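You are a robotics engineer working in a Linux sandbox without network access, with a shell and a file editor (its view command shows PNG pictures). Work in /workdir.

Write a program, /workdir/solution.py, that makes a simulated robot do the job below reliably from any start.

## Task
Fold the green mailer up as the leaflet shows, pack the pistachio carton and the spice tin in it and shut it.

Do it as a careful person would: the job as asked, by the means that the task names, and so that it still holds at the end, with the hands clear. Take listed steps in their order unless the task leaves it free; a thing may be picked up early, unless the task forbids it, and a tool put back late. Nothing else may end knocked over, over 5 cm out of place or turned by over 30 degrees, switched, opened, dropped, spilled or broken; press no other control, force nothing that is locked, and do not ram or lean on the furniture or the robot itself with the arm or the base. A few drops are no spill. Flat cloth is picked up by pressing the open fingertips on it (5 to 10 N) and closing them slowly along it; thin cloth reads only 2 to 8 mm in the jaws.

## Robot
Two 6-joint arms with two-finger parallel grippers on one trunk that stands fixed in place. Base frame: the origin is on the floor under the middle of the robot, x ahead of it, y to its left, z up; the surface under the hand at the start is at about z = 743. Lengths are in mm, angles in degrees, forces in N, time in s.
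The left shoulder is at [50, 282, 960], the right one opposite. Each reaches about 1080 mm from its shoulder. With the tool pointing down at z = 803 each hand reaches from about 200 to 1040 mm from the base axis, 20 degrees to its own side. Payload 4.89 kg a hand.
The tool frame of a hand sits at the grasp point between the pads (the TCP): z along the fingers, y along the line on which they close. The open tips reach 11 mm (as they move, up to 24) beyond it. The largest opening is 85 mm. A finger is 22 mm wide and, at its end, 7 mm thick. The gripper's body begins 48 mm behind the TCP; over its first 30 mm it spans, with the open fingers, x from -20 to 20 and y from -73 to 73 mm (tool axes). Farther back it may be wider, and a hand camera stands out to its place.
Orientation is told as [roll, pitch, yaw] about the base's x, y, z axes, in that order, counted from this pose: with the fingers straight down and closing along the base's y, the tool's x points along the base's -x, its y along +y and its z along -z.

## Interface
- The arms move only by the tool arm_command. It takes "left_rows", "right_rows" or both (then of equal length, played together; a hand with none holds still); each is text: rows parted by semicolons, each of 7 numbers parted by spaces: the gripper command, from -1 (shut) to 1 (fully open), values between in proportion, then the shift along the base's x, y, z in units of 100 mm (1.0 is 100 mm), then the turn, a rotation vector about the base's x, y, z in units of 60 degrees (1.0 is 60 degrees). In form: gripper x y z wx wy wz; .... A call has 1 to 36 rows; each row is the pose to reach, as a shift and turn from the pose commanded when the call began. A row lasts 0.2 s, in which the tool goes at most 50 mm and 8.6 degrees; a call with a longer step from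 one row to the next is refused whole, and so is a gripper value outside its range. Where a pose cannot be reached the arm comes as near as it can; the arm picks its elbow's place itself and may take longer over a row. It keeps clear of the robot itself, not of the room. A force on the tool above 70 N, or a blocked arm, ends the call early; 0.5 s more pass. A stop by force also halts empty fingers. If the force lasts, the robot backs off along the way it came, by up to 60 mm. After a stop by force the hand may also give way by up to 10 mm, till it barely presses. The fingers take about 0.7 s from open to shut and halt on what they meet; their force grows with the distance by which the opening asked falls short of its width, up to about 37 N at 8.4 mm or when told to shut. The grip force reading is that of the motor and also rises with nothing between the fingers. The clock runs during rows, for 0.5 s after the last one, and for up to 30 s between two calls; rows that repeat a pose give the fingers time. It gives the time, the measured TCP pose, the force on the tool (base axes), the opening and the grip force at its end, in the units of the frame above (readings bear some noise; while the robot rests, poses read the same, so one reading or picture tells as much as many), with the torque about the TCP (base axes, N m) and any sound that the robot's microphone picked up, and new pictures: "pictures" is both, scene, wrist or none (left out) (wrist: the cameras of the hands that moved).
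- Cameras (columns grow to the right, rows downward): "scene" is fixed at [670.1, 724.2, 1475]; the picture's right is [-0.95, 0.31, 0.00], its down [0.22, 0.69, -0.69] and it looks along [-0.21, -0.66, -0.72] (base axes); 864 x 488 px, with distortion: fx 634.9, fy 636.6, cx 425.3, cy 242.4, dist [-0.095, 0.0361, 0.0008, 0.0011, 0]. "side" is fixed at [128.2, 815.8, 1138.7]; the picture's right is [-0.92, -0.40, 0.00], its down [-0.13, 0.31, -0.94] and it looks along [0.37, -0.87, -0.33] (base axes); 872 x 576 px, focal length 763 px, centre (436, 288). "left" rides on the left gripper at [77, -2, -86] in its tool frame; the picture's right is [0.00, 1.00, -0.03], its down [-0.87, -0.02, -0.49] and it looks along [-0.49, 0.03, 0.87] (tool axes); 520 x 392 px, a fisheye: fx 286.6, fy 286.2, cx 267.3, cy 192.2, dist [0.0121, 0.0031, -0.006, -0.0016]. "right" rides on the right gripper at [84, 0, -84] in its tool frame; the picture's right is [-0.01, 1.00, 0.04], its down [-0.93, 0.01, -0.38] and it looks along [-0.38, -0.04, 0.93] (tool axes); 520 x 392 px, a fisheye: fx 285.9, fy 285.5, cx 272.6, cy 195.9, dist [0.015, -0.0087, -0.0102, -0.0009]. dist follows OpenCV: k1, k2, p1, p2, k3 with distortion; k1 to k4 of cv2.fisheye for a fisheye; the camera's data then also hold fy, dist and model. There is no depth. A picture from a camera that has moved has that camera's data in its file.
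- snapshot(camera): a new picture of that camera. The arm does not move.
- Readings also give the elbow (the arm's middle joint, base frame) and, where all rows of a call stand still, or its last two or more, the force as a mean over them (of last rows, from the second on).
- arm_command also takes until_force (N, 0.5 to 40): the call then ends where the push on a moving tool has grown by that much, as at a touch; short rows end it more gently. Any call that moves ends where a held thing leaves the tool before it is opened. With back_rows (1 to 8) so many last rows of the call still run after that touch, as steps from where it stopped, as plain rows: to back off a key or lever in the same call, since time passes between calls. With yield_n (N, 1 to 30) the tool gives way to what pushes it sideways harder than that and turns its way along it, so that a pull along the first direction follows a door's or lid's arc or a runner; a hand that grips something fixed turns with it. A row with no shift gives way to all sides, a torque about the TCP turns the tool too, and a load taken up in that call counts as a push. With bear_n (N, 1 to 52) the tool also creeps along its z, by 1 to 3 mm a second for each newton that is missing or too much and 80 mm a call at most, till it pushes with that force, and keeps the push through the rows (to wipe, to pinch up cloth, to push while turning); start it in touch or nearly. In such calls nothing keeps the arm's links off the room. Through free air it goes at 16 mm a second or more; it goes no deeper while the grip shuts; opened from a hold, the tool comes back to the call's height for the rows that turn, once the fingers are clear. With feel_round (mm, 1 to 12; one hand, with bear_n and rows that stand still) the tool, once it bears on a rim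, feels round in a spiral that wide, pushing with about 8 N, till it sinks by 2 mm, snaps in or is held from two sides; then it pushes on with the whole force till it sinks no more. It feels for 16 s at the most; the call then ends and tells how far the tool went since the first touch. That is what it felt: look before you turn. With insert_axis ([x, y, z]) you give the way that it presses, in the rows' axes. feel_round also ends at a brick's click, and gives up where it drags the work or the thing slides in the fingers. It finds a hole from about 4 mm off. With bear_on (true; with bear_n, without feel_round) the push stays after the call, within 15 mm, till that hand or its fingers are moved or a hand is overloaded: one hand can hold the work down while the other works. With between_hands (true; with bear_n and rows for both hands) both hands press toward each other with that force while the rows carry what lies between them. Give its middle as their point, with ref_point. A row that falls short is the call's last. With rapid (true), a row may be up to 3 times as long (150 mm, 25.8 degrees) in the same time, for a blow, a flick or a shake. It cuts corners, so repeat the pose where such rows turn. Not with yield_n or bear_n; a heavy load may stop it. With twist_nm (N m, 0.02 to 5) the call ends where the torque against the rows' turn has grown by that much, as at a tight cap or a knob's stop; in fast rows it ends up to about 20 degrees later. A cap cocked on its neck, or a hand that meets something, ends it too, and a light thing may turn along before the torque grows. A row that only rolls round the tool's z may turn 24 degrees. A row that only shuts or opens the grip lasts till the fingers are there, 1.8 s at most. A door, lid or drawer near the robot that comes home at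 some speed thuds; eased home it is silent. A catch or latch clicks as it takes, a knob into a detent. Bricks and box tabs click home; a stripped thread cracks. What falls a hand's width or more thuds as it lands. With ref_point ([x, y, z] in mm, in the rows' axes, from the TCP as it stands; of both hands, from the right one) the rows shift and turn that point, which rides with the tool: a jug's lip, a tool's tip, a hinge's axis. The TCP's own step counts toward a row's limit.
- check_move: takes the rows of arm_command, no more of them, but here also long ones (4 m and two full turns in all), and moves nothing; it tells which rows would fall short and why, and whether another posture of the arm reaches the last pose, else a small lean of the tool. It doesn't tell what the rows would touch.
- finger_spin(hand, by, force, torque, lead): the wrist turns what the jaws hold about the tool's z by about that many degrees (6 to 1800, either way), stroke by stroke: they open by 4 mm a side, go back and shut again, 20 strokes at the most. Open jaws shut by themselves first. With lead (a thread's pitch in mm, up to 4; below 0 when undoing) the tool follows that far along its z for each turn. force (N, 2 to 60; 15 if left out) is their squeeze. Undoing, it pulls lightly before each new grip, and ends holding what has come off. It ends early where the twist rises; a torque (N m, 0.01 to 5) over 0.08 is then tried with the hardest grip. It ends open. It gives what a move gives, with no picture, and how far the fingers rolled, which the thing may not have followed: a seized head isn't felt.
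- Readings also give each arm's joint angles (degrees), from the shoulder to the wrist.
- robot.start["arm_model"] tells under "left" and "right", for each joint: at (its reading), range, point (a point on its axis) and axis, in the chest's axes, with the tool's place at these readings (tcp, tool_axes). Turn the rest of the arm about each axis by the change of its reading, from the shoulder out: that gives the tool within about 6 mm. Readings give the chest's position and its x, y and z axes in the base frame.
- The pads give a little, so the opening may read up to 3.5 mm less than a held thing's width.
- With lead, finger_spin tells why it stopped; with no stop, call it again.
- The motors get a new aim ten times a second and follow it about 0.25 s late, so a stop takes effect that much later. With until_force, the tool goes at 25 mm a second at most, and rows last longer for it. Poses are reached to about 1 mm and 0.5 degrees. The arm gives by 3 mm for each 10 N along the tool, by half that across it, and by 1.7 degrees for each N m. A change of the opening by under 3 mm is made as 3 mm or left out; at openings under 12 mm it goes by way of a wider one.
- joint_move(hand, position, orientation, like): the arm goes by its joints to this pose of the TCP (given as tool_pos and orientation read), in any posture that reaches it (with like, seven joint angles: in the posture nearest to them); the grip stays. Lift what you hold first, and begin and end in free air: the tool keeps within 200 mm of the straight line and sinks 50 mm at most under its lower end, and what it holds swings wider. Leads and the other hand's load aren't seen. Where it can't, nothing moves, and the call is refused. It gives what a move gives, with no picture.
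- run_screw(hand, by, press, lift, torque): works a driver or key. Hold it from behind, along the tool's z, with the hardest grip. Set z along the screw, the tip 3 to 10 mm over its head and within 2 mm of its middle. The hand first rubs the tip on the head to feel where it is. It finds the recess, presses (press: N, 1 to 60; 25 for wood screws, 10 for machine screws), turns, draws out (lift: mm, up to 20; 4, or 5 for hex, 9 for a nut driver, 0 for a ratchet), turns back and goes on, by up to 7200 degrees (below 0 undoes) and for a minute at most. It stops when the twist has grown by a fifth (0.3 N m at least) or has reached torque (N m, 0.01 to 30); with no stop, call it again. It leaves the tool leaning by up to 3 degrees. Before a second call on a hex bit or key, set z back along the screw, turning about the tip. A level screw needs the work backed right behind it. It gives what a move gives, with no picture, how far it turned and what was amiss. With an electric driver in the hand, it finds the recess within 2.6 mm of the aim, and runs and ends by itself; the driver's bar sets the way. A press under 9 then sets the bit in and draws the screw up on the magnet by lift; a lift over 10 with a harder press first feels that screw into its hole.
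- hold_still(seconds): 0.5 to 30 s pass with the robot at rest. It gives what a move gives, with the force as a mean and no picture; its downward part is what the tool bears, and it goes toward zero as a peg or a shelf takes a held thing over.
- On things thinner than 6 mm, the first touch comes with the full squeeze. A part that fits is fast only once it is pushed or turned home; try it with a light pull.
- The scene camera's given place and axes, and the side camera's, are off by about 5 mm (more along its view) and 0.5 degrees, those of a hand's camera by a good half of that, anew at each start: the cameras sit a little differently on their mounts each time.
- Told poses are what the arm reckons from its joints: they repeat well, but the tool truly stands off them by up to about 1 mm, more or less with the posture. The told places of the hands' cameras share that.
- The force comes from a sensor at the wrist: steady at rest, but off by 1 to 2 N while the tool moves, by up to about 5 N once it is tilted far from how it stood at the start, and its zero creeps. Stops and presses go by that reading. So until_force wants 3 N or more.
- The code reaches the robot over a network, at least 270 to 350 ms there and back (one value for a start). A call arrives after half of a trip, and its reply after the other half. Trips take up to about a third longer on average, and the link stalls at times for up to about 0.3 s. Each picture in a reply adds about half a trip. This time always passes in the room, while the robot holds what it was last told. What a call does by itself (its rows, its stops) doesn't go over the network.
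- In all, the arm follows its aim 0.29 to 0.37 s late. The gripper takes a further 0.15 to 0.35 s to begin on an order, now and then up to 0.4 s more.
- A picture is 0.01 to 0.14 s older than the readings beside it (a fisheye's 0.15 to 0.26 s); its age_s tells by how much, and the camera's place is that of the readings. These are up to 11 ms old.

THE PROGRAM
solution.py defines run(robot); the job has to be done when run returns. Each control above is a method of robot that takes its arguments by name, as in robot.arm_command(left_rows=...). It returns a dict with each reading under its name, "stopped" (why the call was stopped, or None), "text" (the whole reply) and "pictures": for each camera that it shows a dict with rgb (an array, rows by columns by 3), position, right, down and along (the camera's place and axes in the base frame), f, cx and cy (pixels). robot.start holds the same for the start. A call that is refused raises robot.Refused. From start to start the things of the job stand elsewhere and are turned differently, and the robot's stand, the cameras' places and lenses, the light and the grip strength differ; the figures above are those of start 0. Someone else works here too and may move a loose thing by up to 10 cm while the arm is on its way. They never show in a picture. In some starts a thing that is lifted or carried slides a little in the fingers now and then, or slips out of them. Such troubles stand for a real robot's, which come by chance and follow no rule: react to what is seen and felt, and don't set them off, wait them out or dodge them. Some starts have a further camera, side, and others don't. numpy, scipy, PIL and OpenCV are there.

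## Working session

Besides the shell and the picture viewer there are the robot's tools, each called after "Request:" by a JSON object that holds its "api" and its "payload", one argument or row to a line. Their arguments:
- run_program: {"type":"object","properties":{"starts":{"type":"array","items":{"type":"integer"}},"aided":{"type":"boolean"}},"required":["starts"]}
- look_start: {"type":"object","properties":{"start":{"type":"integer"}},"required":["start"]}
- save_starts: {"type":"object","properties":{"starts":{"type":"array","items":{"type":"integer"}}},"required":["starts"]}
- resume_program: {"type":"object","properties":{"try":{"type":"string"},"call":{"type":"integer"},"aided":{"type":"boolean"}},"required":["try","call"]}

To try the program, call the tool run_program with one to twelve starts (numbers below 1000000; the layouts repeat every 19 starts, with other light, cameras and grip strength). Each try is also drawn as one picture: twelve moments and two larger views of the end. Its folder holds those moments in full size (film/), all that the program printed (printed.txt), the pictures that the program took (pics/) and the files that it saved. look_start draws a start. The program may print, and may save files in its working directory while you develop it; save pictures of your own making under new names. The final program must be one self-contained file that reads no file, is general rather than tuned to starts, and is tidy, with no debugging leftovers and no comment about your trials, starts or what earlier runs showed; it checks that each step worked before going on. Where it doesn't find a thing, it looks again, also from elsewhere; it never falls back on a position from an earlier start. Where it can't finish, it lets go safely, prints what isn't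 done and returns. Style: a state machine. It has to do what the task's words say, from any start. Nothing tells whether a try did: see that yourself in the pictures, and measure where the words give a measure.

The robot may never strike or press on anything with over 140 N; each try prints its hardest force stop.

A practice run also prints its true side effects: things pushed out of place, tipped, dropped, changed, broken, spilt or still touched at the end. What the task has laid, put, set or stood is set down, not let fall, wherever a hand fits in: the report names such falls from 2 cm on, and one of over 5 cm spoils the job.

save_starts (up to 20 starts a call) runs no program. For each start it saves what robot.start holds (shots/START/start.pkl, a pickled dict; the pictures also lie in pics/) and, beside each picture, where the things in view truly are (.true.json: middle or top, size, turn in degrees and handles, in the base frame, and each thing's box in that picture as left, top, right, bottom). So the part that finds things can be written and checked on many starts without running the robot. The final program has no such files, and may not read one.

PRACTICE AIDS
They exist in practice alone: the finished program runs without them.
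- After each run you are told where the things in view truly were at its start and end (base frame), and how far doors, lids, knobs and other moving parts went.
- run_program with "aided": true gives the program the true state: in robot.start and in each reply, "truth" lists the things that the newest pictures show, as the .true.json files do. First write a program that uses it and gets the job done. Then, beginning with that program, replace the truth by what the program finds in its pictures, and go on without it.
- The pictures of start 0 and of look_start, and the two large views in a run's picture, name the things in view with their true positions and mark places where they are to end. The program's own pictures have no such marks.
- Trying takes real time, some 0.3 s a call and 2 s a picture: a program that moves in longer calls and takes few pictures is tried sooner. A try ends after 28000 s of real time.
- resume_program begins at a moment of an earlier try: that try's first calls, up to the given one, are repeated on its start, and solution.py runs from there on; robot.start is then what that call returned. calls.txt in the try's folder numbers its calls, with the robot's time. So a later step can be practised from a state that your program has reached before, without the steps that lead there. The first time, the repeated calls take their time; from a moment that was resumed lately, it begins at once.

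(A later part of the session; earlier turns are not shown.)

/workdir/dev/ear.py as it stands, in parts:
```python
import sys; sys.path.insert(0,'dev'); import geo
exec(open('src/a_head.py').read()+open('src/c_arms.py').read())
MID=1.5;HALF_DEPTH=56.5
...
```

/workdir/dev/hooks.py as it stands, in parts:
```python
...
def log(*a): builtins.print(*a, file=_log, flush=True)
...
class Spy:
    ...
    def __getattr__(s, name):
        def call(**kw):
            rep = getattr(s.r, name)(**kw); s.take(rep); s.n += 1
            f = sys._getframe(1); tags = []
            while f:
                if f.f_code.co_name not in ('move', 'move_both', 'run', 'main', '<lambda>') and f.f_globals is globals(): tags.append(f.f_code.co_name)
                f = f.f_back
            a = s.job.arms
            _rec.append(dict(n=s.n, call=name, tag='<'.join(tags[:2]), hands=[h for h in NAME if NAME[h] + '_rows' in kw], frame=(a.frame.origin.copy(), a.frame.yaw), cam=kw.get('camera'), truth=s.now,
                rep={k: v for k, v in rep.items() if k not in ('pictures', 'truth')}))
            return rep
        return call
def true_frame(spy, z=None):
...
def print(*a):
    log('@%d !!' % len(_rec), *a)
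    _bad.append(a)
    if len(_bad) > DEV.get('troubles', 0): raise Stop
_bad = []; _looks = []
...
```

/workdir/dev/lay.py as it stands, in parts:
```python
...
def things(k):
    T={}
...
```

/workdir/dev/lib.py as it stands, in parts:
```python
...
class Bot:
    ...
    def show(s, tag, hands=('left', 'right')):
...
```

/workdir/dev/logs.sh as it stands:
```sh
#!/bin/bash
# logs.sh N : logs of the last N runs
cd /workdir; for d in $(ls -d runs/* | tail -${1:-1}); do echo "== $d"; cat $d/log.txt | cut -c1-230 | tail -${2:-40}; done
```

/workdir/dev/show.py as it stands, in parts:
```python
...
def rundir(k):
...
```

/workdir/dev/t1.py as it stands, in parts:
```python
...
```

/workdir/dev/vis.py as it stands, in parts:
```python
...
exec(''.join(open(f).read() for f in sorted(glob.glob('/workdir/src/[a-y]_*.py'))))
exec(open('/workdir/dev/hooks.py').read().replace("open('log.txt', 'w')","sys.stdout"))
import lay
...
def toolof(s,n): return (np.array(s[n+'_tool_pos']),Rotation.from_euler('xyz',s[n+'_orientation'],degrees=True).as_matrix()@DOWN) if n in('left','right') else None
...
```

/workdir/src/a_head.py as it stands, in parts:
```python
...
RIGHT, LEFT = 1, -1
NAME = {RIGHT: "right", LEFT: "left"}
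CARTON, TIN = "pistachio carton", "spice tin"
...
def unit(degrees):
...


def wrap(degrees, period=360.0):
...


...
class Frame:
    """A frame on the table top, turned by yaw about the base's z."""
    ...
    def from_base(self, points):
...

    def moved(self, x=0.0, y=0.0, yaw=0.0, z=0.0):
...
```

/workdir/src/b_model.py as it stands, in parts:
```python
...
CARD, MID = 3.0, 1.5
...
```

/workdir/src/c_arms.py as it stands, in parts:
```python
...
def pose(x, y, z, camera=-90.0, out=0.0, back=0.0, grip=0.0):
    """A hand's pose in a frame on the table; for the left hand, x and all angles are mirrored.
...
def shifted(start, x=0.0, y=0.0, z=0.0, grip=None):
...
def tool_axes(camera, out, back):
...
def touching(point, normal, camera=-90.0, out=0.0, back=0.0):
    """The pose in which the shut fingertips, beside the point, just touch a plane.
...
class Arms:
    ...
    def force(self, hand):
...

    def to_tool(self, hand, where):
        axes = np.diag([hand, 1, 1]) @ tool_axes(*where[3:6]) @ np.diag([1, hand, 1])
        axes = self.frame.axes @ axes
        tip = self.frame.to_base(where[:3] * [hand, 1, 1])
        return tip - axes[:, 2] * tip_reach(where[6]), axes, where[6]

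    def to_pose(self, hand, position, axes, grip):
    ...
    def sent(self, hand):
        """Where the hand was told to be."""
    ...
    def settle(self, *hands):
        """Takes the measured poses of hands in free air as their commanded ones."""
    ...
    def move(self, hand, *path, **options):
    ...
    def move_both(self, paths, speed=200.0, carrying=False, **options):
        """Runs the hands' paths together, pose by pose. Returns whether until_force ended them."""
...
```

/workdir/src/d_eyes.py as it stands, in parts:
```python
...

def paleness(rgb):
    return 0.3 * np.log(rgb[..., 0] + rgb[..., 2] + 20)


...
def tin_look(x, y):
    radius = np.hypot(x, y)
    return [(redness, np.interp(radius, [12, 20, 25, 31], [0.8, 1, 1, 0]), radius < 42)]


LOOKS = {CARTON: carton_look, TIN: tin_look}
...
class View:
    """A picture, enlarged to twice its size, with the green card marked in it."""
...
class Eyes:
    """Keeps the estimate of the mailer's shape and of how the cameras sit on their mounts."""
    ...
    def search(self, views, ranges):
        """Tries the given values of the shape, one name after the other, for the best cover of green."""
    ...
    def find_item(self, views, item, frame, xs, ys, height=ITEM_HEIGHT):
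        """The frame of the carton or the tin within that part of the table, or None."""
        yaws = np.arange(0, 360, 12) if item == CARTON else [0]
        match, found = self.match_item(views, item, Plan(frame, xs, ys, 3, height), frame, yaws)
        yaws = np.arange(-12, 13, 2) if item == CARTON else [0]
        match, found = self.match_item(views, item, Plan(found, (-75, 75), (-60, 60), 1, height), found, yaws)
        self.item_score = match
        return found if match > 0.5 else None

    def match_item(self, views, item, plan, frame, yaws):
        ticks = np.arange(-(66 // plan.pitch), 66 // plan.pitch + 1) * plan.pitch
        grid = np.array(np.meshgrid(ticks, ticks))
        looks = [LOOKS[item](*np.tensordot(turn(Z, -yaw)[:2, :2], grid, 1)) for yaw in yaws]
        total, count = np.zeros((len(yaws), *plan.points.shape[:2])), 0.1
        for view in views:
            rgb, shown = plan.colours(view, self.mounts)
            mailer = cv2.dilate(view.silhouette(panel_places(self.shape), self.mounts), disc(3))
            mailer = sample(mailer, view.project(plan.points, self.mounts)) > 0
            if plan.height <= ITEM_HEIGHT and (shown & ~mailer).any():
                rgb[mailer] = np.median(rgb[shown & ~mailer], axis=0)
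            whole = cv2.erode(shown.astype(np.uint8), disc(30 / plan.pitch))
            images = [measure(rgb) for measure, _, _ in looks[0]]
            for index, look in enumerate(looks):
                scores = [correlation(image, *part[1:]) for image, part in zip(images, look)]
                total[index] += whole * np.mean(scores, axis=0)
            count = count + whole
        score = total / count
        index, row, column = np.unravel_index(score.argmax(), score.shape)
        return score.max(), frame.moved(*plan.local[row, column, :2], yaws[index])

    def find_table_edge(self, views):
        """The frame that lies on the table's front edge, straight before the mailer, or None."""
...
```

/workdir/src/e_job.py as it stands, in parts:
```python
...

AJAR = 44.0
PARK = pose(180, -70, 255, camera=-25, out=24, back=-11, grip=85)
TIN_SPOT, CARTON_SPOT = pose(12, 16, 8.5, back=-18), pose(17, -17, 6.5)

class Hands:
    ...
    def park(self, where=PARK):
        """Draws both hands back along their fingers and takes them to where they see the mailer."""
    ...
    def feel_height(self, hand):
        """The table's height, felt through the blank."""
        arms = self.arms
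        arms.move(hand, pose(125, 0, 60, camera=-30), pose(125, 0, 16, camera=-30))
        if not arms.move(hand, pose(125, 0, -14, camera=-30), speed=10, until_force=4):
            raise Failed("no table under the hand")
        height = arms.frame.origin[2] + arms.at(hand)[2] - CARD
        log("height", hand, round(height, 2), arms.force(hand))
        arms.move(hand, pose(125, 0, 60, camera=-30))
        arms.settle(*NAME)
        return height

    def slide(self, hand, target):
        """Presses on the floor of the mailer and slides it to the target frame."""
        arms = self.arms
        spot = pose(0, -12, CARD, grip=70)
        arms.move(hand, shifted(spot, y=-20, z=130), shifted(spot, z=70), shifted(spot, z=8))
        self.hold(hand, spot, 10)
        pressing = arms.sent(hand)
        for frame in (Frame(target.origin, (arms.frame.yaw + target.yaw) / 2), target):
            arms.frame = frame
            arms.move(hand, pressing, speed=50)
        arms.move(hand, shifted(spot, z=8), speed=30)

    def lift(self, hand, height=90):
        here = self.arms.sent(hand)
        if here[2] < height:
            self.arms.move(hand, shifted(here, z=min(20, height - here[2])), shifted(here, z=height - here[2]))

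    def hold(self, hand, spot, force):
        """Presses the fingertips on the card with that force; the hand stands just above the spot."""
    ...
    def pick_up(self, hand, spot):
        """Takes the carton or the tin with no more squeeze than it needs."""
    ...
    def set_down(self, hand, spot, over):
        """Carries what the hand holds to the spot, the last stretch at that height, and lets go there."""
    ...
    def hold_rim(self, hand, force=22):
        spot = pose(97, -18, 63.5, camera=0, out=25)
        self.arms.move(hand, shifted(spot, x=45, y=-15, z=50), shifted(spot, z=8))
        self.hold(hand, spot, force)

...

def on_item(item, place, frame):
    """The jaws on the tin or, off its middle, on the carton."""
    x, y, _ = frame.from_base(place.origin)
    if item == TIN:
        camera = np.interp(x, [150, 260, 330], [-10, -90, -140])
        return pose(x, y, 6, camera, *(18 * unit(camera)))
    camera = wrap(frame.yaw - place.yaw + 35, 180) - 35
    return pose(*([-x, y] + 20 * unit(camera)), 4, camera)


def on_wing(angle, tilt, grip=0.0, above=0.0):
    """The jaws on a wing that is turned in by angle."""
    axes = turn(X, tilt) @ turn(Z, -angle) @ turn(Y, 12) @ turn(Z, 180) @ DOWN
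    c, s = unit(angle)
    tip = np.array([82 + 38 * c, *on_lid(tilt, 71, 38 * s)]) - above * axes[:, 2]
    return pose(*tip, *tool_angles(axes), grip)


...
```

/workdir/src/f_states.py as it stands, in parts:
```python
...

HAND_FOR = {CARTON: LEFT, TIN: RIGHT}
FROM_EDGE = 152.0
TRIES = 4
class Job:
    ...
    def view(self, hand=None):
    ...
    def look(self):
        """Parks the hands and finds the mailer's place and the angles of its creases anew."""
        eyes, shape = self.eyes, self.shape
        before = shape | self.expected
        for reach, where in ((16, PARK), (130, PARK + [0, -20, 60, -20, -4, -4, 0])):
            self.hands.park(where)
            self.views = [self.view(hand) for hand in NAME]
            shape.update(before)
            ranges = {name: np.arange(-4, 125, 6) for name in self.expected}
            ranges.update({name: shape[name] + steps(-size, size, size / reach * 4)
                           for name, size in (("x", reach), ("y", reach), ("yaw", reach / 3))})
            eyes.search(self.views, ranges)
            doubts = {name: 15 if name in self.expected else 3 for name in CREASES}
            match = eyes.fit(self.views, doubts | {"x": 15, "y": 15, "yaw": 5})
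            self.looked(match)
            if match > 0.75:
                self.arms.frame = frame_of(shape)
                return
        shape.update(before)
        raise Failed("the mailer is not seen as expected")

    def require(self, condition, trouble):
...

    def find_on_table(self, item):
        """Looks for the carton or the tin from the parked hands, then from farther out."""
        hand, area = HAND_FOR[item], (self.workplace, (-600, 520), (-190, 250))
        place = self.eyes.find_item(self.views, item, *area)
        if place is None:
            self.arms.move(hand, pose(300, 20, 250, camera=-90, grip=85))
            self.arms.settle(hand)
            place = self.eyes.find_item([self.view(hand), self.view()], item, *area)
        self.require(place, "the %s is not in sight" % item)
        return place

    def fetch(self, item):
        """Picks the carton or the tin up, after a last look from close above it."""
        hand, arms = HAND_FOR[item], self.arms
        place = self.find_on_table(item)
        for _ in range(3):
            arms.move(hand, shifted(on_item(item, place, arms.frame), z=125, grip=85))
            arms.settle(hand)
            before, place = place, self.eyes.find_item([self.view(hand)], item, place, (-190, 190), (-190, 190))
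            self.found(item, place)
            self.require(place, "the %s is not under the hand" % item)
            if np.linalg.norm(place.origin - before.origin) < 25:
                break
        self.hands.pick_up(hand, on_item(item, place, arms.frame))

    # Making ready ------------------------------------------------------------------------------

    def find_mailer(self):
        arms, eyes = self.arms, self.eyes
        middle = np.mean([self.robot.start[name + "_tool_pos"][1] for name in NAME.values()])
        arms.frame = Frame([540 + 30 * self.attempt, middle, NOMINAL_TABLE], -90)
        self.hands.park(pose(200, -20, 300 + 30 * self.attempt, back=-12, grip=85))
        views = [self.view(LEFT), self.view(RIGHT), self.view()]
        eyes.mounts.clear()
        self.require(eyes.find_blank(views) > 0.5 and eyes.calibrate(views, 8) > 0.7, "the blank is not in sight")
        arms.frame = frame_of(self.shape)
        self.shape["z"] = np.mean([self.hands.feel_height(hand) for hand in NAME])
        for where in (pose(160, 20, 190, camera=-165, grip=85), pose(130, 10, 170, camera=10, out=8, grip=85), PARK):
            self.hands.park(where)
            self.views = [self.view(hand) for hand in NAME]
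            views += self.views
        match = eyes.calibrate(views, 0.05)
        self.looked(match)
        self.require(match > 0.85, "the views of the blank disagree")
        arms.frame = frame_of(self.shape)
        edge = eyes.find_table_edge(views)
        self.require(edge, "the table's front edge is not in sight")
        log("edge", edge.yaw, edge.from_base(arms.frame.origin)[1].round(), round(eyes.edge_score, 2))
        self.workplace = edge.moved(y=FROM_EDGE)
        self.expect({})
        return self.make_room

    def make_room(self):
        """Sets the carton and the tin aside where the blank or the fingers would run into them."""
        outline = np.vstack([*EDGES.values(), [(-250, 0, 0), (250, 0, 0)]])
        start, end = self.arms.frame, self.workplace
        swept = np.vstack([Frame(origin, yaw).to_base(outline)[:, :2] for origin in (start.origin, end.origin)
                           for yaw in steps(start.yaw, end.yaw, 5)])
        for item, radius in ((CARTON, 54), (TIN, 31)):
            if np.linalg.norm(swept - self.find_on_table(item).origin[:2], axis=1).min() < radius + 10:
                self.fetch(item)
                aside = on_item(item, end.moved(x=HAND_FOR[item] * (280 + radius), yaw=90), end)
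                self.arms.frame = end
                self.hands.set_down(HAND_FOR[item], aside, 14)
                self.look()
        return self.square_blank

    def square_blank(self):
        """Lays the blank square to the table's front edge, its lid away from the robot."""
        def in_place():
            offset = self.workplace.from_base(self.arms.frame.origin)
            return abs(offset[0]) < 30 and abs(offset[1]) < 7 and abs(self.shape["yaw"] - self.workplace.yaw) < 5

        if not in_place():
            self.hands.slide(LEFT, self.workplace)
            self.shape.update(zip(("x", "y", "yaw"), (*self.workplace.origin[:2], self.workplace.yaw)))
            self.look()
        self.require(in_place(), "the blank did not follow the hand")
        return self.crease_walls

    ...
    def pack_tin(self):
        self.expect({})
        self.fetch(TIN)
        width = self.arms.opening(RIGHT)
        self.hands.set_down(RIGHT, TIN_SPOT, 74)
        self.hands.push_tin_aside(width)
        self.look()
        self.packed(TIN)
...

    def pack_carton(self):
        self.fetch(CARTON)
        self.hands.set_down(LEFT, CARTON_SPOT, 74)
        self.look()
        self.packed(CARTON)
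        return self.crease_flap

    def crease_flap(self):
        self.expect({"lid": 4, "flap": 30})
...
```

View /workdir/v/a.png

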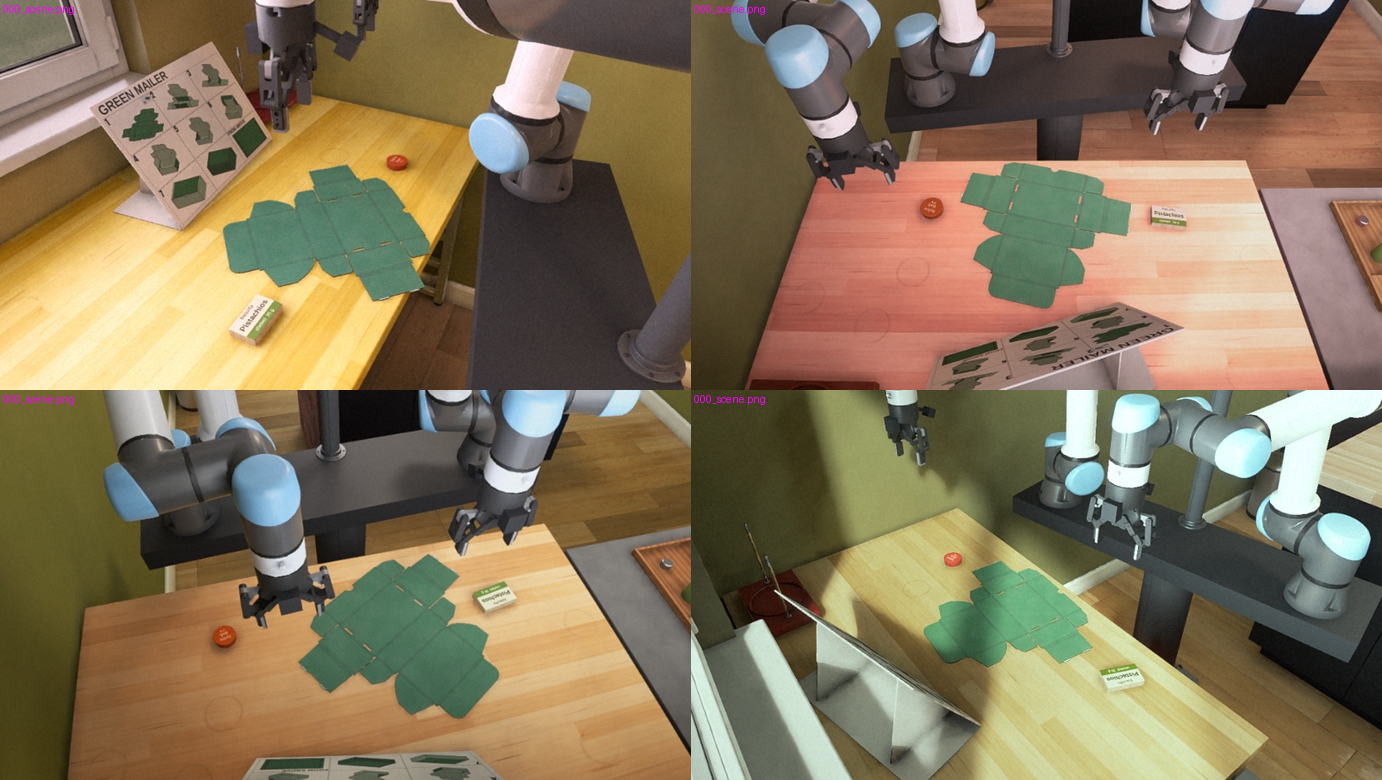

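```bash
cd /workdir && cat >> dev/vis.py <<'E'
import cam, show
def load(run):
    """views by call number, looks, truth by call number"""
    d=show.rundir(run); rec=pickle.load(open(d+'/rec.pkl','rb')); looks=pickle.load(open(d+'/looks.pkl','rb'))
    snaps=[r for r in rec if r['call']=='snapshot']; files=sorted(glob.glob(d+'/pics/*.png'))[-len(snaps):]; V={}; TT={}; T={}; last=None
    for r in rec:
        T=T|r['truth']; TT[r['n']]=T
        if r['call']!='snapshot': last=r['rep']; continue
        f=files.pop(0); assert r['cam'] in f
        V[r['n']]=(r['cam'],f,toolof(last,r['cam']) if last else None)
    return V,looks,TT
def mkview(t): return View(t[0],cam.load(t[1]),t[2])
def eyes_at(looks,n):
    l=([l for l in looks if l['n']<=n] or looks[:1])[-1]; e=Eyes(); e.shape.update(l['shape']); e.mounts.update(l['mounts']); return e
E
python3 - <<'E'
s=open('/workdir/src/d_eyes.py').read()
s=s.replace('''def paleness(rgb):''','''def rosiness(rgb):
    red, green, blue = np.moveaxis(rgb, -1, 0)
    return (red + 0.35 * blue - 1.35 * green) / (green + red + 40)


def paleness(rgb):''')
s=s.replace("return [(redness, np.interp(radius, [12, 20, 25, 31], [0.8, 1, 1, 0]), radius < 42)]","return [(rosiness, np.interp(radius, [12, 20, 25, 33], [0.7, 1, 1, 0]), radius < 48)]")
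s=s.replace("plan.points.shape[:2])), 0.1","plan.points.shape[:2])), 0.1 * len(views) - 0.09")
open('/workdir/src/d_eyes.py','w').write(s)
E
cat > dev/t2.py <<'E'
exec(open('/workdir/dev/vis.py').read())
for run in sys.argv[1:]:
    V,looks,TT=load(run); e=eyes_at(looks,30); ns=[n for n in V if n<=looks[0]['n']]; vs=[mkview(V[n]) for n in ns]; T=TT[ns[-1]]|{k:v for k,v in lay.things(int(run.split('/')[1])%19).items() if k in LOOKS}
    ed=e.find_table_edge(vs[:3]).moved(y=152)
    for it in (CARTON,TIN):
        out=''
        for grp in [vs[:2],vs[3:5],vs[5:7],vs[7:9]]+[[mkview(V[n])] for n in V if ns[-1]<n<ns[-1]+9]:
            f=e.find_item(grp,it,ed,(-600,520),(-190,250)); out+=' | %.2f %s'%(e.item_score,f and np.round(f.origin-T[it]['centre'])[:2].astype(int))
        print(run,it[:3],out)
E
python3 dev/t2.py 35/1 35/8 35/14; python3 dev/t1.py | cut -d'|' -f1,3 | cut -c1-26 | paste - - - -
```

```text
@0 !! 35/1 pis  | 0.75 [ 0 -1] | 0.75 [0 0] | 0.47 None | 0.68 [1 2] | 0.45 None
@0 !! 0  | 0.57 [-16.  -2.			Traceback (most recent call last):
  File "/workdir/dev/t2.py", line 9, in <module>
    print(run,it[:3],out)
    ~~~~~^^^^^^^^^^^^^^^^
  File "<string>", line 40, in print
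NameError: name 'DEV' is not defined
Traceback (most recent call last):
  File "/workdir/dev/t1.py", line 9, in <module>
    print(k,out,round(time.time()-t0,1))
    ~~~~~^^^^^^^^^^^^^^^^^^^^^^^^^^^^^^^
  File "<string>", line 40, in print
NameError: name 'DEV' is not defined
```

```bash
cd /workdir && echo "print=builtins.print" >> dev/vis.py; python3 dev/t2.py 35/1 35/8 35/14; python3 dev/t1.py | cut -d'|' -f1,3 | cut -c1-26 | paste - - - -
```

```text
35/1 pis  | 0.75 [ 0 -1] | 0.75 [0 0] | 0.47 None | 0.68 [1 2] | 0.45 None
35/1 spi  | 0.73 [-1  2] | 0.78 [-1  2] | 0.51 [-6 27] | 0.62 [-6 12] | 0.79 [-3  0]
35/8 pis  | 0.75 [0 1] | 0.45 None | 0.39 None | 0.38 None | 0.79 [0 1] | 0.83 [-3 -1] | 0.56 [ 158 -632]
35/8 spi  | 0.79 [-6  1] | 0.85 [0 2] | 0.78 [0 2] | 0.82 [1 2] | 0.35 None | 0.83 [0 5] | 0.80 [2 0]
35/14 pis  | 0.70 [1 1] | 0.57 [ -86 -819] | 0.54 [-314 -558] | 0.68 [2 3] | 0.72 [-34  14]
35/14 spi  | 0.38 None | 0.86 [3 3] | 0.78 [3 3] | 0.79 [-3  8] | 0.94 [ 1 -3]
0  | 0.57 [-16.  -2.] -0 a	1  | 0.67 [-2.  2.] -0 at 	2  | 0.79 [-2.  4.] 0 at [	3  | 0.77 [3. 1.] -0 at [3
4  | 0.82 [-2.  1.] 0 at [	5  | 0.76 [-0. -1.] 0 at [	6  | 0.58 [-5.  5.] 0 at [	7  | 0.83 [2. 1.] -0 at [1
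8  | 0.74 [ 1. -3.] -0 at 	9  | 0.72 [5. 2.] -0 at [2	10  | 0.54 [-1.  2.] -0 at	11  | 0.75 [-0.  2.] -0 at
12  | 0.76 [-1.  0.] -0 at	13  | 0.68 [-1. -2.] 0 at 	14  | 0.78 [2. 1.] 0 at [2	15  | 0.76 [-2.  2.] 0 at 
16  | 0.77 [ 2. -2.] -0 at	17  | 0.63 [-1. -2.] 0 at 	18  | 0.73 [-3. -1.] 0 at 	
```

```bash
cd /workdir && python3 - <<'E'
s=open('src/d_eyes.py').read()
s=s.replace("found if match > 0.5 else","found if match > 0.58 else")
open('src/d_eyes.py','w').write(s)

s=open('src/c_arms.py').read()
s=s.replace('''    def to_tool(self, hand, where):
        axes = np.diag([hand, 1, 1]) @ tool_axes(*where[3:6]) @ np.diag([1, hand, 1])
        axes = self.frame.axes @ axes
        tip = self.frame.to_base''','''    def to_tool(self, hand, where, frame=None):
        frame = frame or self.frame
        axes = frame.axes @ np.diag([hand, 1, 1]) @ tool_axes(*where[3:6]) @ np.diag([1, hand, 1])
        tip = frame.to_base''')
open('src/c_arms.py','w').write(s)

s=open('src/e_job.py').read()
a=s.index('    def slide('); b=s.index('    def lift(')
s=s[:a]+'''    def slide(self, spot, target):
        """Both hands press on the mailer at that spot and slide it to the target frame."""
        arms, start = self.arms, self.arms.frame
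        arms.move_both(dict.fromkeys(NAME, [shifted(spot, x=20, y=-10, z=60), shifted(spot, z=8)]))
        for hand in NAME:
            self.hold(hand, spot, 10)
        frames = [Frame(start.origin + min(1, 1.6 * share) * (target.origin - start.origin),
                        start.yaw + share * (target.yaw - start.yaw)) for share in np.linspace(0.1, 1, 10)]
        arms.move_both({hand: [arms.to_pose(hand, *arms.to_tool(hand, arms.sent(hand), frame)) for frame in frames]
                        for hand in NAME}, speed=50)
        arms.frame = target
        arms.move_both(dict.fromkeys(NAME, [shifted(spot, z=8)]), speed=30)

'''+s[b:]
s=s.replace("PARK = pose(180, -70, 255, camera=-25, out=24, back=-11, grip=85)","PARK = pose(185, -60, 255, camera=-22, out=23, back=-9, grip=85)")
a=s.index('def on_item('); b=s.index('def on_wing(')
s=s[:a]+'''def on_item(hand, item, place, frame):
    """The jaws on the tin or, off its middle, on the carton."""
    x, y, _ = frame.from_base(place.origin) * [hand, 1, 1]
    if item == TIN:
        camera = np.interp(x, [150, 260, 330], [-10, -90, -150])
        return pose(x, y, 6, camera, *(18 * unit(camera)))
    camera = wrap(hand * (place.yaw - frame.yaw) + 35, 180) - 35
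    return pose(*([x, y] + 20 * unit(camera)), 4, camera)


'''+s[b:]
open('src/e_job.py','w').write(s)

s=open('src/f_states.py').read()
s=s.replace("HAND_FOR = {CARTON: LEFT, TIN: RIGHT}\n","")
a=s.index('    def find_on_table('); b=s.index('    # Making ready')
s=s[:a]+'''    def find_on_table(self, item):
        """Looks for the carton or the tin in the last views, then from farther out."""
        area = (self.workplace, (-560, 520), (-190, 250))
        place = None if self.attempt else self.eyes.find_item(self.views, item, *area)
        for where in (pose(290, 20, 230, back=-5, grip=85), pose(220, 40, 280, camera=-165, grip=85)):
            if place is None:
                self.hands.park(where)
                place = self.eyes.find_item([self.view(hand) for hand in NAME], item, *area)
                self.hands.park()
        self.require(place, "the %s is not in sight" % item)
        return place

    def fetch(self, item, place):
        """Picks the carton or the tin up, after a last look from close above it. Returns the hand."""
        arms = self.arms
        hand = RIGHT if arms.frame.from_base(place.origin)[0] > 0 else LEFT
        for _ in range(3):
            arms.move(hand, shifted(on_item(hand, item, place, arms.frame), z=125, grip=85))
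            arms.settle(hand)
            before, place = place, self.eyes.find_item([self.view(hand)], item, place, (-190, 190), (-190, 190))
            self.found(item, place)
            self.require(place, "the %s is not under the hand" % item)
            if np.linalg.norm(place.origin - before.origin) < 25:
                break
        self.hands.pick_up(hand, on_item(hand, item, place, arms.frame))
        return hand

    def slide(self, spot, target):
        self.hands.slide(spot, target)
        self.shape.update(x=target.origin[0], y=target.origin[1], yaw=target.yaw)
        self.look()

'''+s[b:]
s=s.replace('''            self.views = [self.view(hand) for hand in NAME]
            views += self.views
''','''            views += [self.view(hand) for hand in NAME]
        self.views = [view for view in views if view.tool]
''')
a=s.index('        for item, radius in'); b=s.index('        return self.square_blank')
s=s[:a]+'''        places = {item: self.find_on_table(item) for item in (CARTON, TIN)}
        for item, radius in ((CARTON, 54), (TIN, 31)):
            if np.linalg.norm(swept - places[item].origin[:2], axis=1).min() < radius + 6:
                hand = self.fetch(item, places[item])
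                self.arms.frame = end
                self.hands.set_down(hand, on_item(hand, item, end.moved(hand * (275 + radius), 25, 90), end), 14)
                self.look()
'''+s[b:]
s=s.replace('''            self.hands.slide(LEFT, self.workplace)
            self.shape.update(zip(("x", "y", "yaw"), (*self.workplace.origin[:2], self.workplace.yaw)))
            self.look()
''','''            self.slide(touching([122, 0, CARD], -Z, camera=-30, out=8), self.workplace)
''')
s=s.replace('''        self.fetch(TIN)
''','''        self.fetch(TIN, self.find_on_table(TIN))
''').replace('''        self.fetch(CARTON)
''','''        self.fetch(CARTON, self.find_on_table(CARTON))
''')
s=s.replace('''        return self.crease_flap

''','''        return self.move_box

    def move_box(self):
        """Slides the box to where the wrists have room to lean toward the robot."""
        place = self.workplace.moved(y=np.clip(570 - self.workplace.origin[0], 0, 140))
        target = Frame(place.origin, np.clip(place.yaw, -98, -78))
        if abs(target.from_base(self.arms.frame.origin)[1]) > 30 or abs(target.yaw - self.shape["yaw"]) > 8:
            self.slide(ON_RIM, target)
        return self.crease_flap

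''')
open('src/f_states.py','w').write(s)
s=open('src/e_job.py').read()
s=s.replace('''        spot = pose(97, -18, 63.5, camera=0, out=25)
        self.arms.move(hand, shifted(spot, x=45, y=-15, z=50), shifted(spot, z=8))
        self.hold(hand, spot, force)''','''        self.arms.move(hand, shifted(ON_RIM, x=45, y=-15, z=50), shifted(ON_RIM, z=8))
        self.hold(hand, ON_RIM, force)''').replace("TIN_SPOT, CARTON_SPOT =","ON_RIM = pose(97, -18, 63.5, camera=0, out=25)\nTIN_SPOT, CARTON_SPOT =")
s=s.replace('''        log("height", hand, round(height, 2), arms.force(hand))\n''','')
open('src/e_job.py','w').write(s)
s=open('dev/hooks.py').read()
s=s.replace("            a = s.job.arms\n","            a = s.job.arms\n            for l in rep['text'].split('\\n'):\n                if 'out of reach' in l: log('@%d' % s.n, tags[:1], l[:5], l[50:190])\n")
s=s.replace("    _bad.append(a)\n","    if 'left the tool' not in str(a): _bad.append(a)\n")
open('dev/hooks.py','w').write(s)
E
./mk
```

```text
(no output)
```

Request:
{"api": "run_program", "payload": {
  "starts": [1,8,14],
  "aided": true
}}

```text
start 1: the program ran to its end; ended at 75 s after 38 calls; force stops 0; side effects: none; picture: runs/036_start1/film.png
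truly, at the start (base frame, mm): green mailer middle [484.0, 28.0, 751.0], turned -85.0 degrees; pistachio carton middle [472.0, 373.0, 759.0], turned 35.0 degrees; green mailer inside top [488.0, 28.0, 753.0], turned -85.0 degrees; spice tin middle [543.0, -266.0, 758.0], turned -43.0 degrees; green mailer right inner wall middle [499.0, -163.0, 751.0], turned to 0.0 degrees (shut 90.0, open 0.0); green mailer right wall top middle [496.0, -130.0, 751.0], turned to 0.0 degrees (shut 90.0, open 0.0); green mailer right outer wall middle [494.0, -96.0, 751.0], turned to -0.0 degrees (shut 90.0, open 0.0); green mailer right back ear middle [578.0, -80.0, 751.0], turned to 0.0 degrees (shut 90.0, open 0.0); green mailer left lid wing middle [648.0, 145.0, 751.0], turned to 0.0 degrees (shut 90.0, open 0.0); mailer leaflet middle [883.0, 101.0, 882.0], turned -78.0 degrees; green mailer right front ear middle [408.0, -94.0, 751.0], turned to -0.0 degrees (shut 90.0, open 0.0); green mailer left back ear middle [560.0, 149.0, 751.0], turned to 0.0 degrees (shut 90.0, open 0.0); green mailer right lid wing middle [665.0, -63.0, 751.0], turned to 0.0 degrees (shut 90.0, open 0.0); green mailer left inner wall middle [469.0, 218.0, 751.0], turned to 0.0 degrees (shut 90.0, open 0.0); green mailer back wall middle [571.0, 35.0, 751.0], turned to -0.0 degrees (shut 90.0, open 0.0); green mailer left wall top middle [471.0, 185.0, 751.0], turned to 0.0 degrees (shut 90.0, open 0.0)
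truly, at the end (base frame, mm): green mailer middle [452.0, 22.0, 751.0], turned -82.0 degrees; pistachio carton middle [472.0, 373.0, 759.0], turned 35.0 degrees; green mailer inside top [456.0, 23.0, 753.0], turned -82.0 degrees; spice tin middle [543.0, -266.0, 758.0], turned -43.0 degrees; green mailer right inner wall middle [477.0, -167.0, 751.0], turned to -0.0 degrees (shut 90.0, open 0.0); green mailer left front ear middle [351.0, 125.0, 751.0], turned to 0.0 degrees (shut 90.0, open 0.0); green mailer right wall top middle [473.0, -134.0, 751.0], turned to 0.1 degrees (shut 90.0, open 0.0); green mailer left inner wall middle [426.0, 212.0, 751.0], turned to 0.0 degrees (shut 90.0, open 0.0); green mailer right front ear middle [382.0, -103.0, 751.0], turned to 0.0 degrees (shut 90.0, open 0.0); green mailer left wall top middle [431.0, 179.0, 751.0], turned to 0.1 degrees (shut 90.0, open 0.0); green mailer right outer wall middle [468.0, -101.0, 751.0], turned to -0.0 degrees (shut 90.0, open 0.0); green mailer left outer wall middle [435.0, 145.0, 751.0], turned to -0.0 degrees (shut 90.0, open 0.0); green mailer right back ear middle [552.0, -80.0, 751.0], turned to 0.0 degrees (shut 90.0, open 0.0); green mailer left back ear middle [521.0, 147.0, 751.0], turned to 0.0 degrees (shut 90.0, open 0.0); green mailer front wall middle [366.0, 11.0, 751.0], turned to 0.0 degrees (shut 90.0, open 0.0); green mailer back wall middle [538.0, 34.0, 751.0], turned to -0.0 degrees (shut 90.0, open 0.0)
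truly, parts that move: green mailer right inner wall turns from 90 (shut) to 0 (open) degrees: 0 at the start, 0 to 0 on the way, -0 at the end; green mailer right wall top turns from 90 (shut) to 0 (open) degrees: 0 at the start, 0 to 0.1 on the way, 0.1 at the end; green mailer right outer wall turns from 90 (shut) to 0 (open) degrees: -0 at the start, -0 to -0 on the way, -0 at the end; green mailer right back ear turns from 90 (shut) to 0 (open) degrees: 0 at the start, 0 to 0 on the way, 0 at the end; green mailer left lid wing turns from 90 (shut) to 0 (open) degrees: 0 at the start, 0 to 0 on the way, 0 at the end; green mailer right front ear turns from 90 (shut) to 0 (open) degrees: -0 at the start, -0 to -0 on the way, 0 at the end; green mailer left back ear turns from 90 (shut) to 0 (open) degrees: 0 at the start, 0 to 0 on the way, 0 at the end; green mailer right lid wing turns from 90 (shut) to 0 (open) degrees: 0 at the start, 0 to 0 on the way, 0 at the end

start 8: the program ran to its end; ended at 115 s after 60 calls; force stops 0; side effects: none; picture: runs/036_start8/film.png
truly, at the start (base frame, mm): green mailer middle [722.0, -55.0, 743.0], turned -12.0 degrees; pistachio carton middle [556.0, 238.0, 751.0], turned -77.0 degrees; green mailer inside top [723.0, -51.0, 745.0], turned -12.0 degrees; spice tin middle [821.0, -237.0, 751.0], turned -49.0 degrees; green mailer left lid wing middle [655.0, 136.0, 743.0], turned to 0.0 degrees (shut 90.0, open 0.0); green mailer front wall middle [705.0, -140.0, 743.0], turned to 0.0 degrees (shut 90.0, open 0.0); green mailer left front ear middle [592.0, -115.0, 743.0], turned to -0.0 degrees (shut 90.0, open 0.0); green mailer left back ear middle [627.0, 52.0, 743.0], turned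 to 0.0 degrees (shut 90.0, open 0.0); green mailer tuck flap middle [774.0, 194.0, 743.0], turned to -0.0 degrees (shut 90.0, open 0.0); green mailer right front ear middle [817.0, -162.0, 743.0], turned to -0.0 degrees (shut 90.0, open 0.0); green mailer lid middle [758.0, 114.0, 743.0], turned to -0.0 degrees (shut 90.0, open 0.0); green mailer left inner wall middle [535.0, -16.0, 743.0], turned to 0.0 degrees (shut 90.0, open 0.0); green mailer left outer wall middle [601.0, -30.0, 743.0], turned to -0.0 degrees (shut 90.0, open 0.0); green mailer left wall top middle [568.0, -23.0, 743.0], turned to 0.0 degrees (shut 90.0, open 0.0); green mailer back wall middle [740.0, 31.0, 743.0], turned to -0.0 degrees (shut 90.0, open 0.0); green mailer right outer wall middle [844.0, -80.0, 743.0], turned to -0.0 degrees (shut 90.0, open 0.0)
truly, at the end (base frame, mm): green mailer middle [698.0, -73.0, 743.0], turned -47.0 degrees; pistachio carton middle [556.0, 238.0, 751.0], turned -77.0 degrees; green mailer inside top [701.0, -70.0, 745.0], turned -47.0 degrees; spice tin middle [868.0, -327.0, 751.0], turned 145.0 degrees; green mailer left inner wall middle [566.0, 66.0, 743.0], turned to 0.0 degrees (shut 90.0, open 0.0); green mailer left wall top middle [589.0, 42.0, 743.0], turned to 0.1 degrees (shut 90.0, open 0.0); green mailer right front ear middle [714.0, -215.0, 743.0], turned to 0.0 degrees (shut 90.0, open 0.0); green mailer left outer wall middle [613.0, 17.0, 743.0], turned to -0.0 degrees (shut 90.0, open 0.0); green mailer left front ear middle [557.0, -48.0, 743.0], turned to 0.0 degrees (shut 90.0, open 0.0); green mailer right wall top middle [806.0, -188.0, 743.0], turned to 0.1 degrees (shut 90.0, open 0.0); green mailer right inner wall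 middle [829.0, -212.0, 743.0], turned to 0.0 degrees (shut 90.0, open 0.0); green mailer right outer wall middle [783.0, -163.0, 743.0], turned to -0.0 degrees (shut 90.0, open 0.0); green mailer left back ear middle [681.0, 69.0, 743.0], turned to 0.0 degrees (shut 90.0, open 0.0); green mailer front wall middle [635.0, -133.0, 743.0], turned to 0.0 degrees (shut 90.0, open 0.0); green mailer right back ear middle [839.0, -98.0, 743.0], turned to 0.0 degrees (shut 90.0, open 0.0); green mailer left lid wing middle [752.0, 122.0, 743.0], turned to 0.0 degrees (shut 90.0, open 0.0)
truly, parts that move: green mailer left lid wing turns from 90 (shut) to 0 (open) degrees: 0 at the start, 0 to 0 on the way, 0 at the end; green mailer front wall turns from 90 (shut) to 0 (open) degrees: 0 at the start, 0 to 0 on the way, 0 at the end; green mailer left front ear turns from 90 (shut) to 0 (open) degrees: -0 at the start, -0 to -0 on the way, 0 at the end; green mailer left back ear turns from 90 (shut) to 0 (open) degrees: 0 at the start, 0 to 0 on the way, 0 at the end; green mailer tuck flap turns from 90 (shut) to 0 (open) degrees: -0 at the start, -0 to -0 on the way, -0 at the end; green mailer right front ear turns from 90 (shut) to 0 (open) degrees: -0 at the start, -0 to -0 on the way, 0 at the end; green mailer lid turns from 90 (shut) to 0 (open) degrees: -0 at the start, -0 to -0 on the way, 0 at the end; green mailer left inner wall turns from 90 (shut) to 0 (open) degrees: 0 at the start, 0 to 0 on the way, 0 at the end

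start 14: the program ran to its end; ended at 80 s after 40 calls; force stops 0; side effects: the hand isn't clear of spice tin; picture: runs/036_start14/film.png
truly, at the start (base frame, mm): green mailer middle [419.0, -257.0, 737.0], turned -55.0 degrees; pistachio carton middle [513.0, 53.0, 745.0], turned -99.0 degrees; green mailer inside top [423.0, -255.0, 739.0], turned -55.0 degrees; spice tin middle [381.0, -501.0, 745.0], turned -107.0 degrees; green mailer left lid wing middle [502.0, -72.0, 737.0], turned to 0.0 degrees (shut 90.0, open 0.0); green mailer left back ear middle [424.0, -114.0, 737.0], turned to 0.0 degrees (shut 90.0, open 0.0); green mailer right inner wall middle [528.0, -414.0, 737.0], turned to 0.0 degrees (shut 90.0, open 0.0); green mailer right front ear middle [415.0, -400.0, 737.0], turned to -0.0 degrees (shut 90.0, open 0.0); green mailer right wall top middle [509.0, -387.0, 737.0], turned to 0.0 degrees (shut 90.0, open 0.0); green mailer lid middle [561.0, -159.0, 737.0], turned to -0.0 degrees (shut 90.0, open 0.0); green mailer back wall middle [491.0, -207.0, 737.0], turned to -0.0 degrees (shut 90.0, open 0.0); green mailer left outer wall middle [349.0, -155.0, 737.0], turned to -0.0 degrees (shut 90.0, open 0.0); green mailer left wall top middle [330.0, -127.0, 737.0], turned to 0.0 degrees (shut 90.0, open 0.0); green mailer right outer wall middle [490.0, -359.0, 737.0], turned to -0.0 degrees (shut 90.0, open 0.0); green mailer left inner wall middle [311.0, -100.0, 737.0], turned to 0.0 degrees (shut 90.0, open 0.0); green mailer tuck flap middle [628.0, -112.0, 737.0], turned to -0.0 degrees (shut 90.0, open 0.0)
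truly, at the end (base frame, mm): green mailer middle [420.0, -257.0, 738.0], turned -55.0 degrees; pistachio carton middle [513.0, 53.0, 745.0], turned -99.0 degrees; green mailer inside top [423.0, -255.0, 739.0], turned -55.0 degrees; spice tin middle [411.0, -555.0, 745.0], turned -106.0 degrees; green mailer right front ear middle [415.0, -400.0, 737.0], turned to -0.0 degrees (shut 90.0, open 0.0); green mailer right inner wall middle [528.0, -414.0, 738.0], turned to -0.0 degrees (shut 90.0, open 0.0); green mailer right wall top middle [509.0, -387.0, 738.0], turned to 0.0 degrees (shut 90.0, open 0.0); green mailer right outer wall middle [490.0, -359.0, 737.0], turned to -0.0 degrees (shut 90.0, open 0.0); green mailer front wall middle [348.0, -306.0, 738.0], turned to -0.0 degrees (shut 90.0, open 0.0); green mailer left inner wall middle [311.0, -100.0, 738.0], turned to -0.0 degrees (shut 90.0, open 0.0); green mailer left wall top middle [330.0, -127.0, 738.0], turned to 0.0 degrees (shut 90.0, open 0.0); green mailer right back ear middle [555.0, -303.0, 737.0], turned to 0.0 degrees (shut 90.0, open 0.0); green mailer left front ear middle [284.0, -211.0, 738.0], turned to -0.0 degrees (shut 90.0, open 0.0); green mailer left outer wall middle [349.0, -155.0, 737.0], turned to -0.0 degrees (shut 90.0, open 0.0); green mailer left back ear middle [424.0, -114.0, 738.0], turned to 0.0 degrees (shut 90.0, open 0.0); green mailer back wall middle [491.0, -207.0, 737.0], turned to -0.0 degrees (shut 90.0, open 0.0)
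truly, parts that move: green mailer left lid wing turns from 90 (shut) to 0 (open) degrees: 0 at the start, 0 to 0 on the way, 0 at the end; green mailer left back ear turns from 90 (shut) to 0 (open) degrees: 0 at the start, 0 to 0 on the way, 0 at the end; green mailer right inner wall turns from 90 (shut) to 0 (open) degrees: 0 at the start, 0 to 0 on the way, -0 at the end; green mailer right front ear turns from 90 (shut) to 0 (open) degrees: -0 at the start, -0 to -0 on the way, -0 at the end; green mailer right wall top turns from 90 (shut) to 0 (open) degrees: 0 at the start, 0 to 0 on the way, 0 at the end; green mailer lid turns from 90 (shut) to 0 (open) degrees: -0 at the start, -0 to -0 on the way, 0 at the end; green mailer back wall turns from 90 (shut) to 0 (open) degrees: -0 at the start, -0 to -0 on the way, -0 at the end; green mailer left outer wall turns from 90 (shut) to 0 (open) degrees: -0 at the start, -0 to -0 on the way, -0 at the end
```

```bash
cd /workdir; dev/logs.sh 3
```

```text
== runs/036_start1
@27 find mailer m0.99 err 0.7 -0.0 -0.2 y-0.0
edge -80.0 194.0 0.23
@38 square blank m0.99 err 0.6 -0.2 -0.2 y-0.1
@38 !! square blank: the blank did not follow the hand
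== runs/036_start14
@27 find mailer m0.97 err 0.3 0.3 0.1 y0.1
edge -101.0 170.0 0.22
  spice 0.94 at [ 181. -173.] err [ 1. -3.] 0
@40 !! make room: the jaws are empty
== runs/036_start8
@15 ['park'] left  rm can: row 19 (row 19: joint 6 at its end (1 is at the shoulder); short by 3.0 mm and 5.0 degrees)
@25 ['park'] right arm can: row 2 (row 2: joint 3 at its end (1 is at the shoulder); short by 9.0 mm and 3.0 degrees)
@28 find mailer m0.99 err -0.2 0.4 -0.0 y0.2
edge -58.0 198.0 0.23
  spice 0.79 at [ 136. -158.] err [2. 0.] -0
@48 make room m0.98 err -0.2 0.7 -0.0 y0.2
@60 square blank m0.99 err -1.0 -0.3 -0.0 y0.3
@60 !! square blank: the blank did not follow the hand
```

```bash
cd /workdir
python3 - <<'E'
s=open('src/e_job.py').read()
s=s.replace('''        frames = [Frame(start.origin + min(1, 1.6 * share) * (target.origin - start.origin),
                        start.yaw + share * (target.yaw - start.yaw)) for share in np.linspace(0.1, 1, 10)]''','''        frames = [Frame(start.origin + min(SLIP, 1.6 * share) * (target.origin - start.origin),
                        start.yaw + share * (target.yaw - start.yaw)) for share in np.linspace(0.1, SLIP, 10)]''')
s=s.replace("        arms.frame = target\n","        arms.frame = frames[-1]\n")
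s=s.replace("AJAR = 44.0\n","AJAR = 44.0  # the lid's tilt at which its wings are inside the box\nSLIP = 1.25  # the fingers' way for each unit by which they slide the card\n")
open('src/e_job.py','w').write(s)
s=open('dev/hooks.py').read()
s=s.replace("if 'left the tool' not in str(a):","if not re.search('left the tool|jaws are empty|not follow|under the hand', str(a)):")
open('dev/hooks.py','w').write(s)
s=open('src/f_states.py').read()
s=s.replace("pose(130, 10, 170, camera=10, out=8, grip=85)","pose(130, 10, 170, camera=-5, out=8, grip=85)")
open('src/f_states.py','w').write(s)
E
./mk
```

```text
(no output)
```

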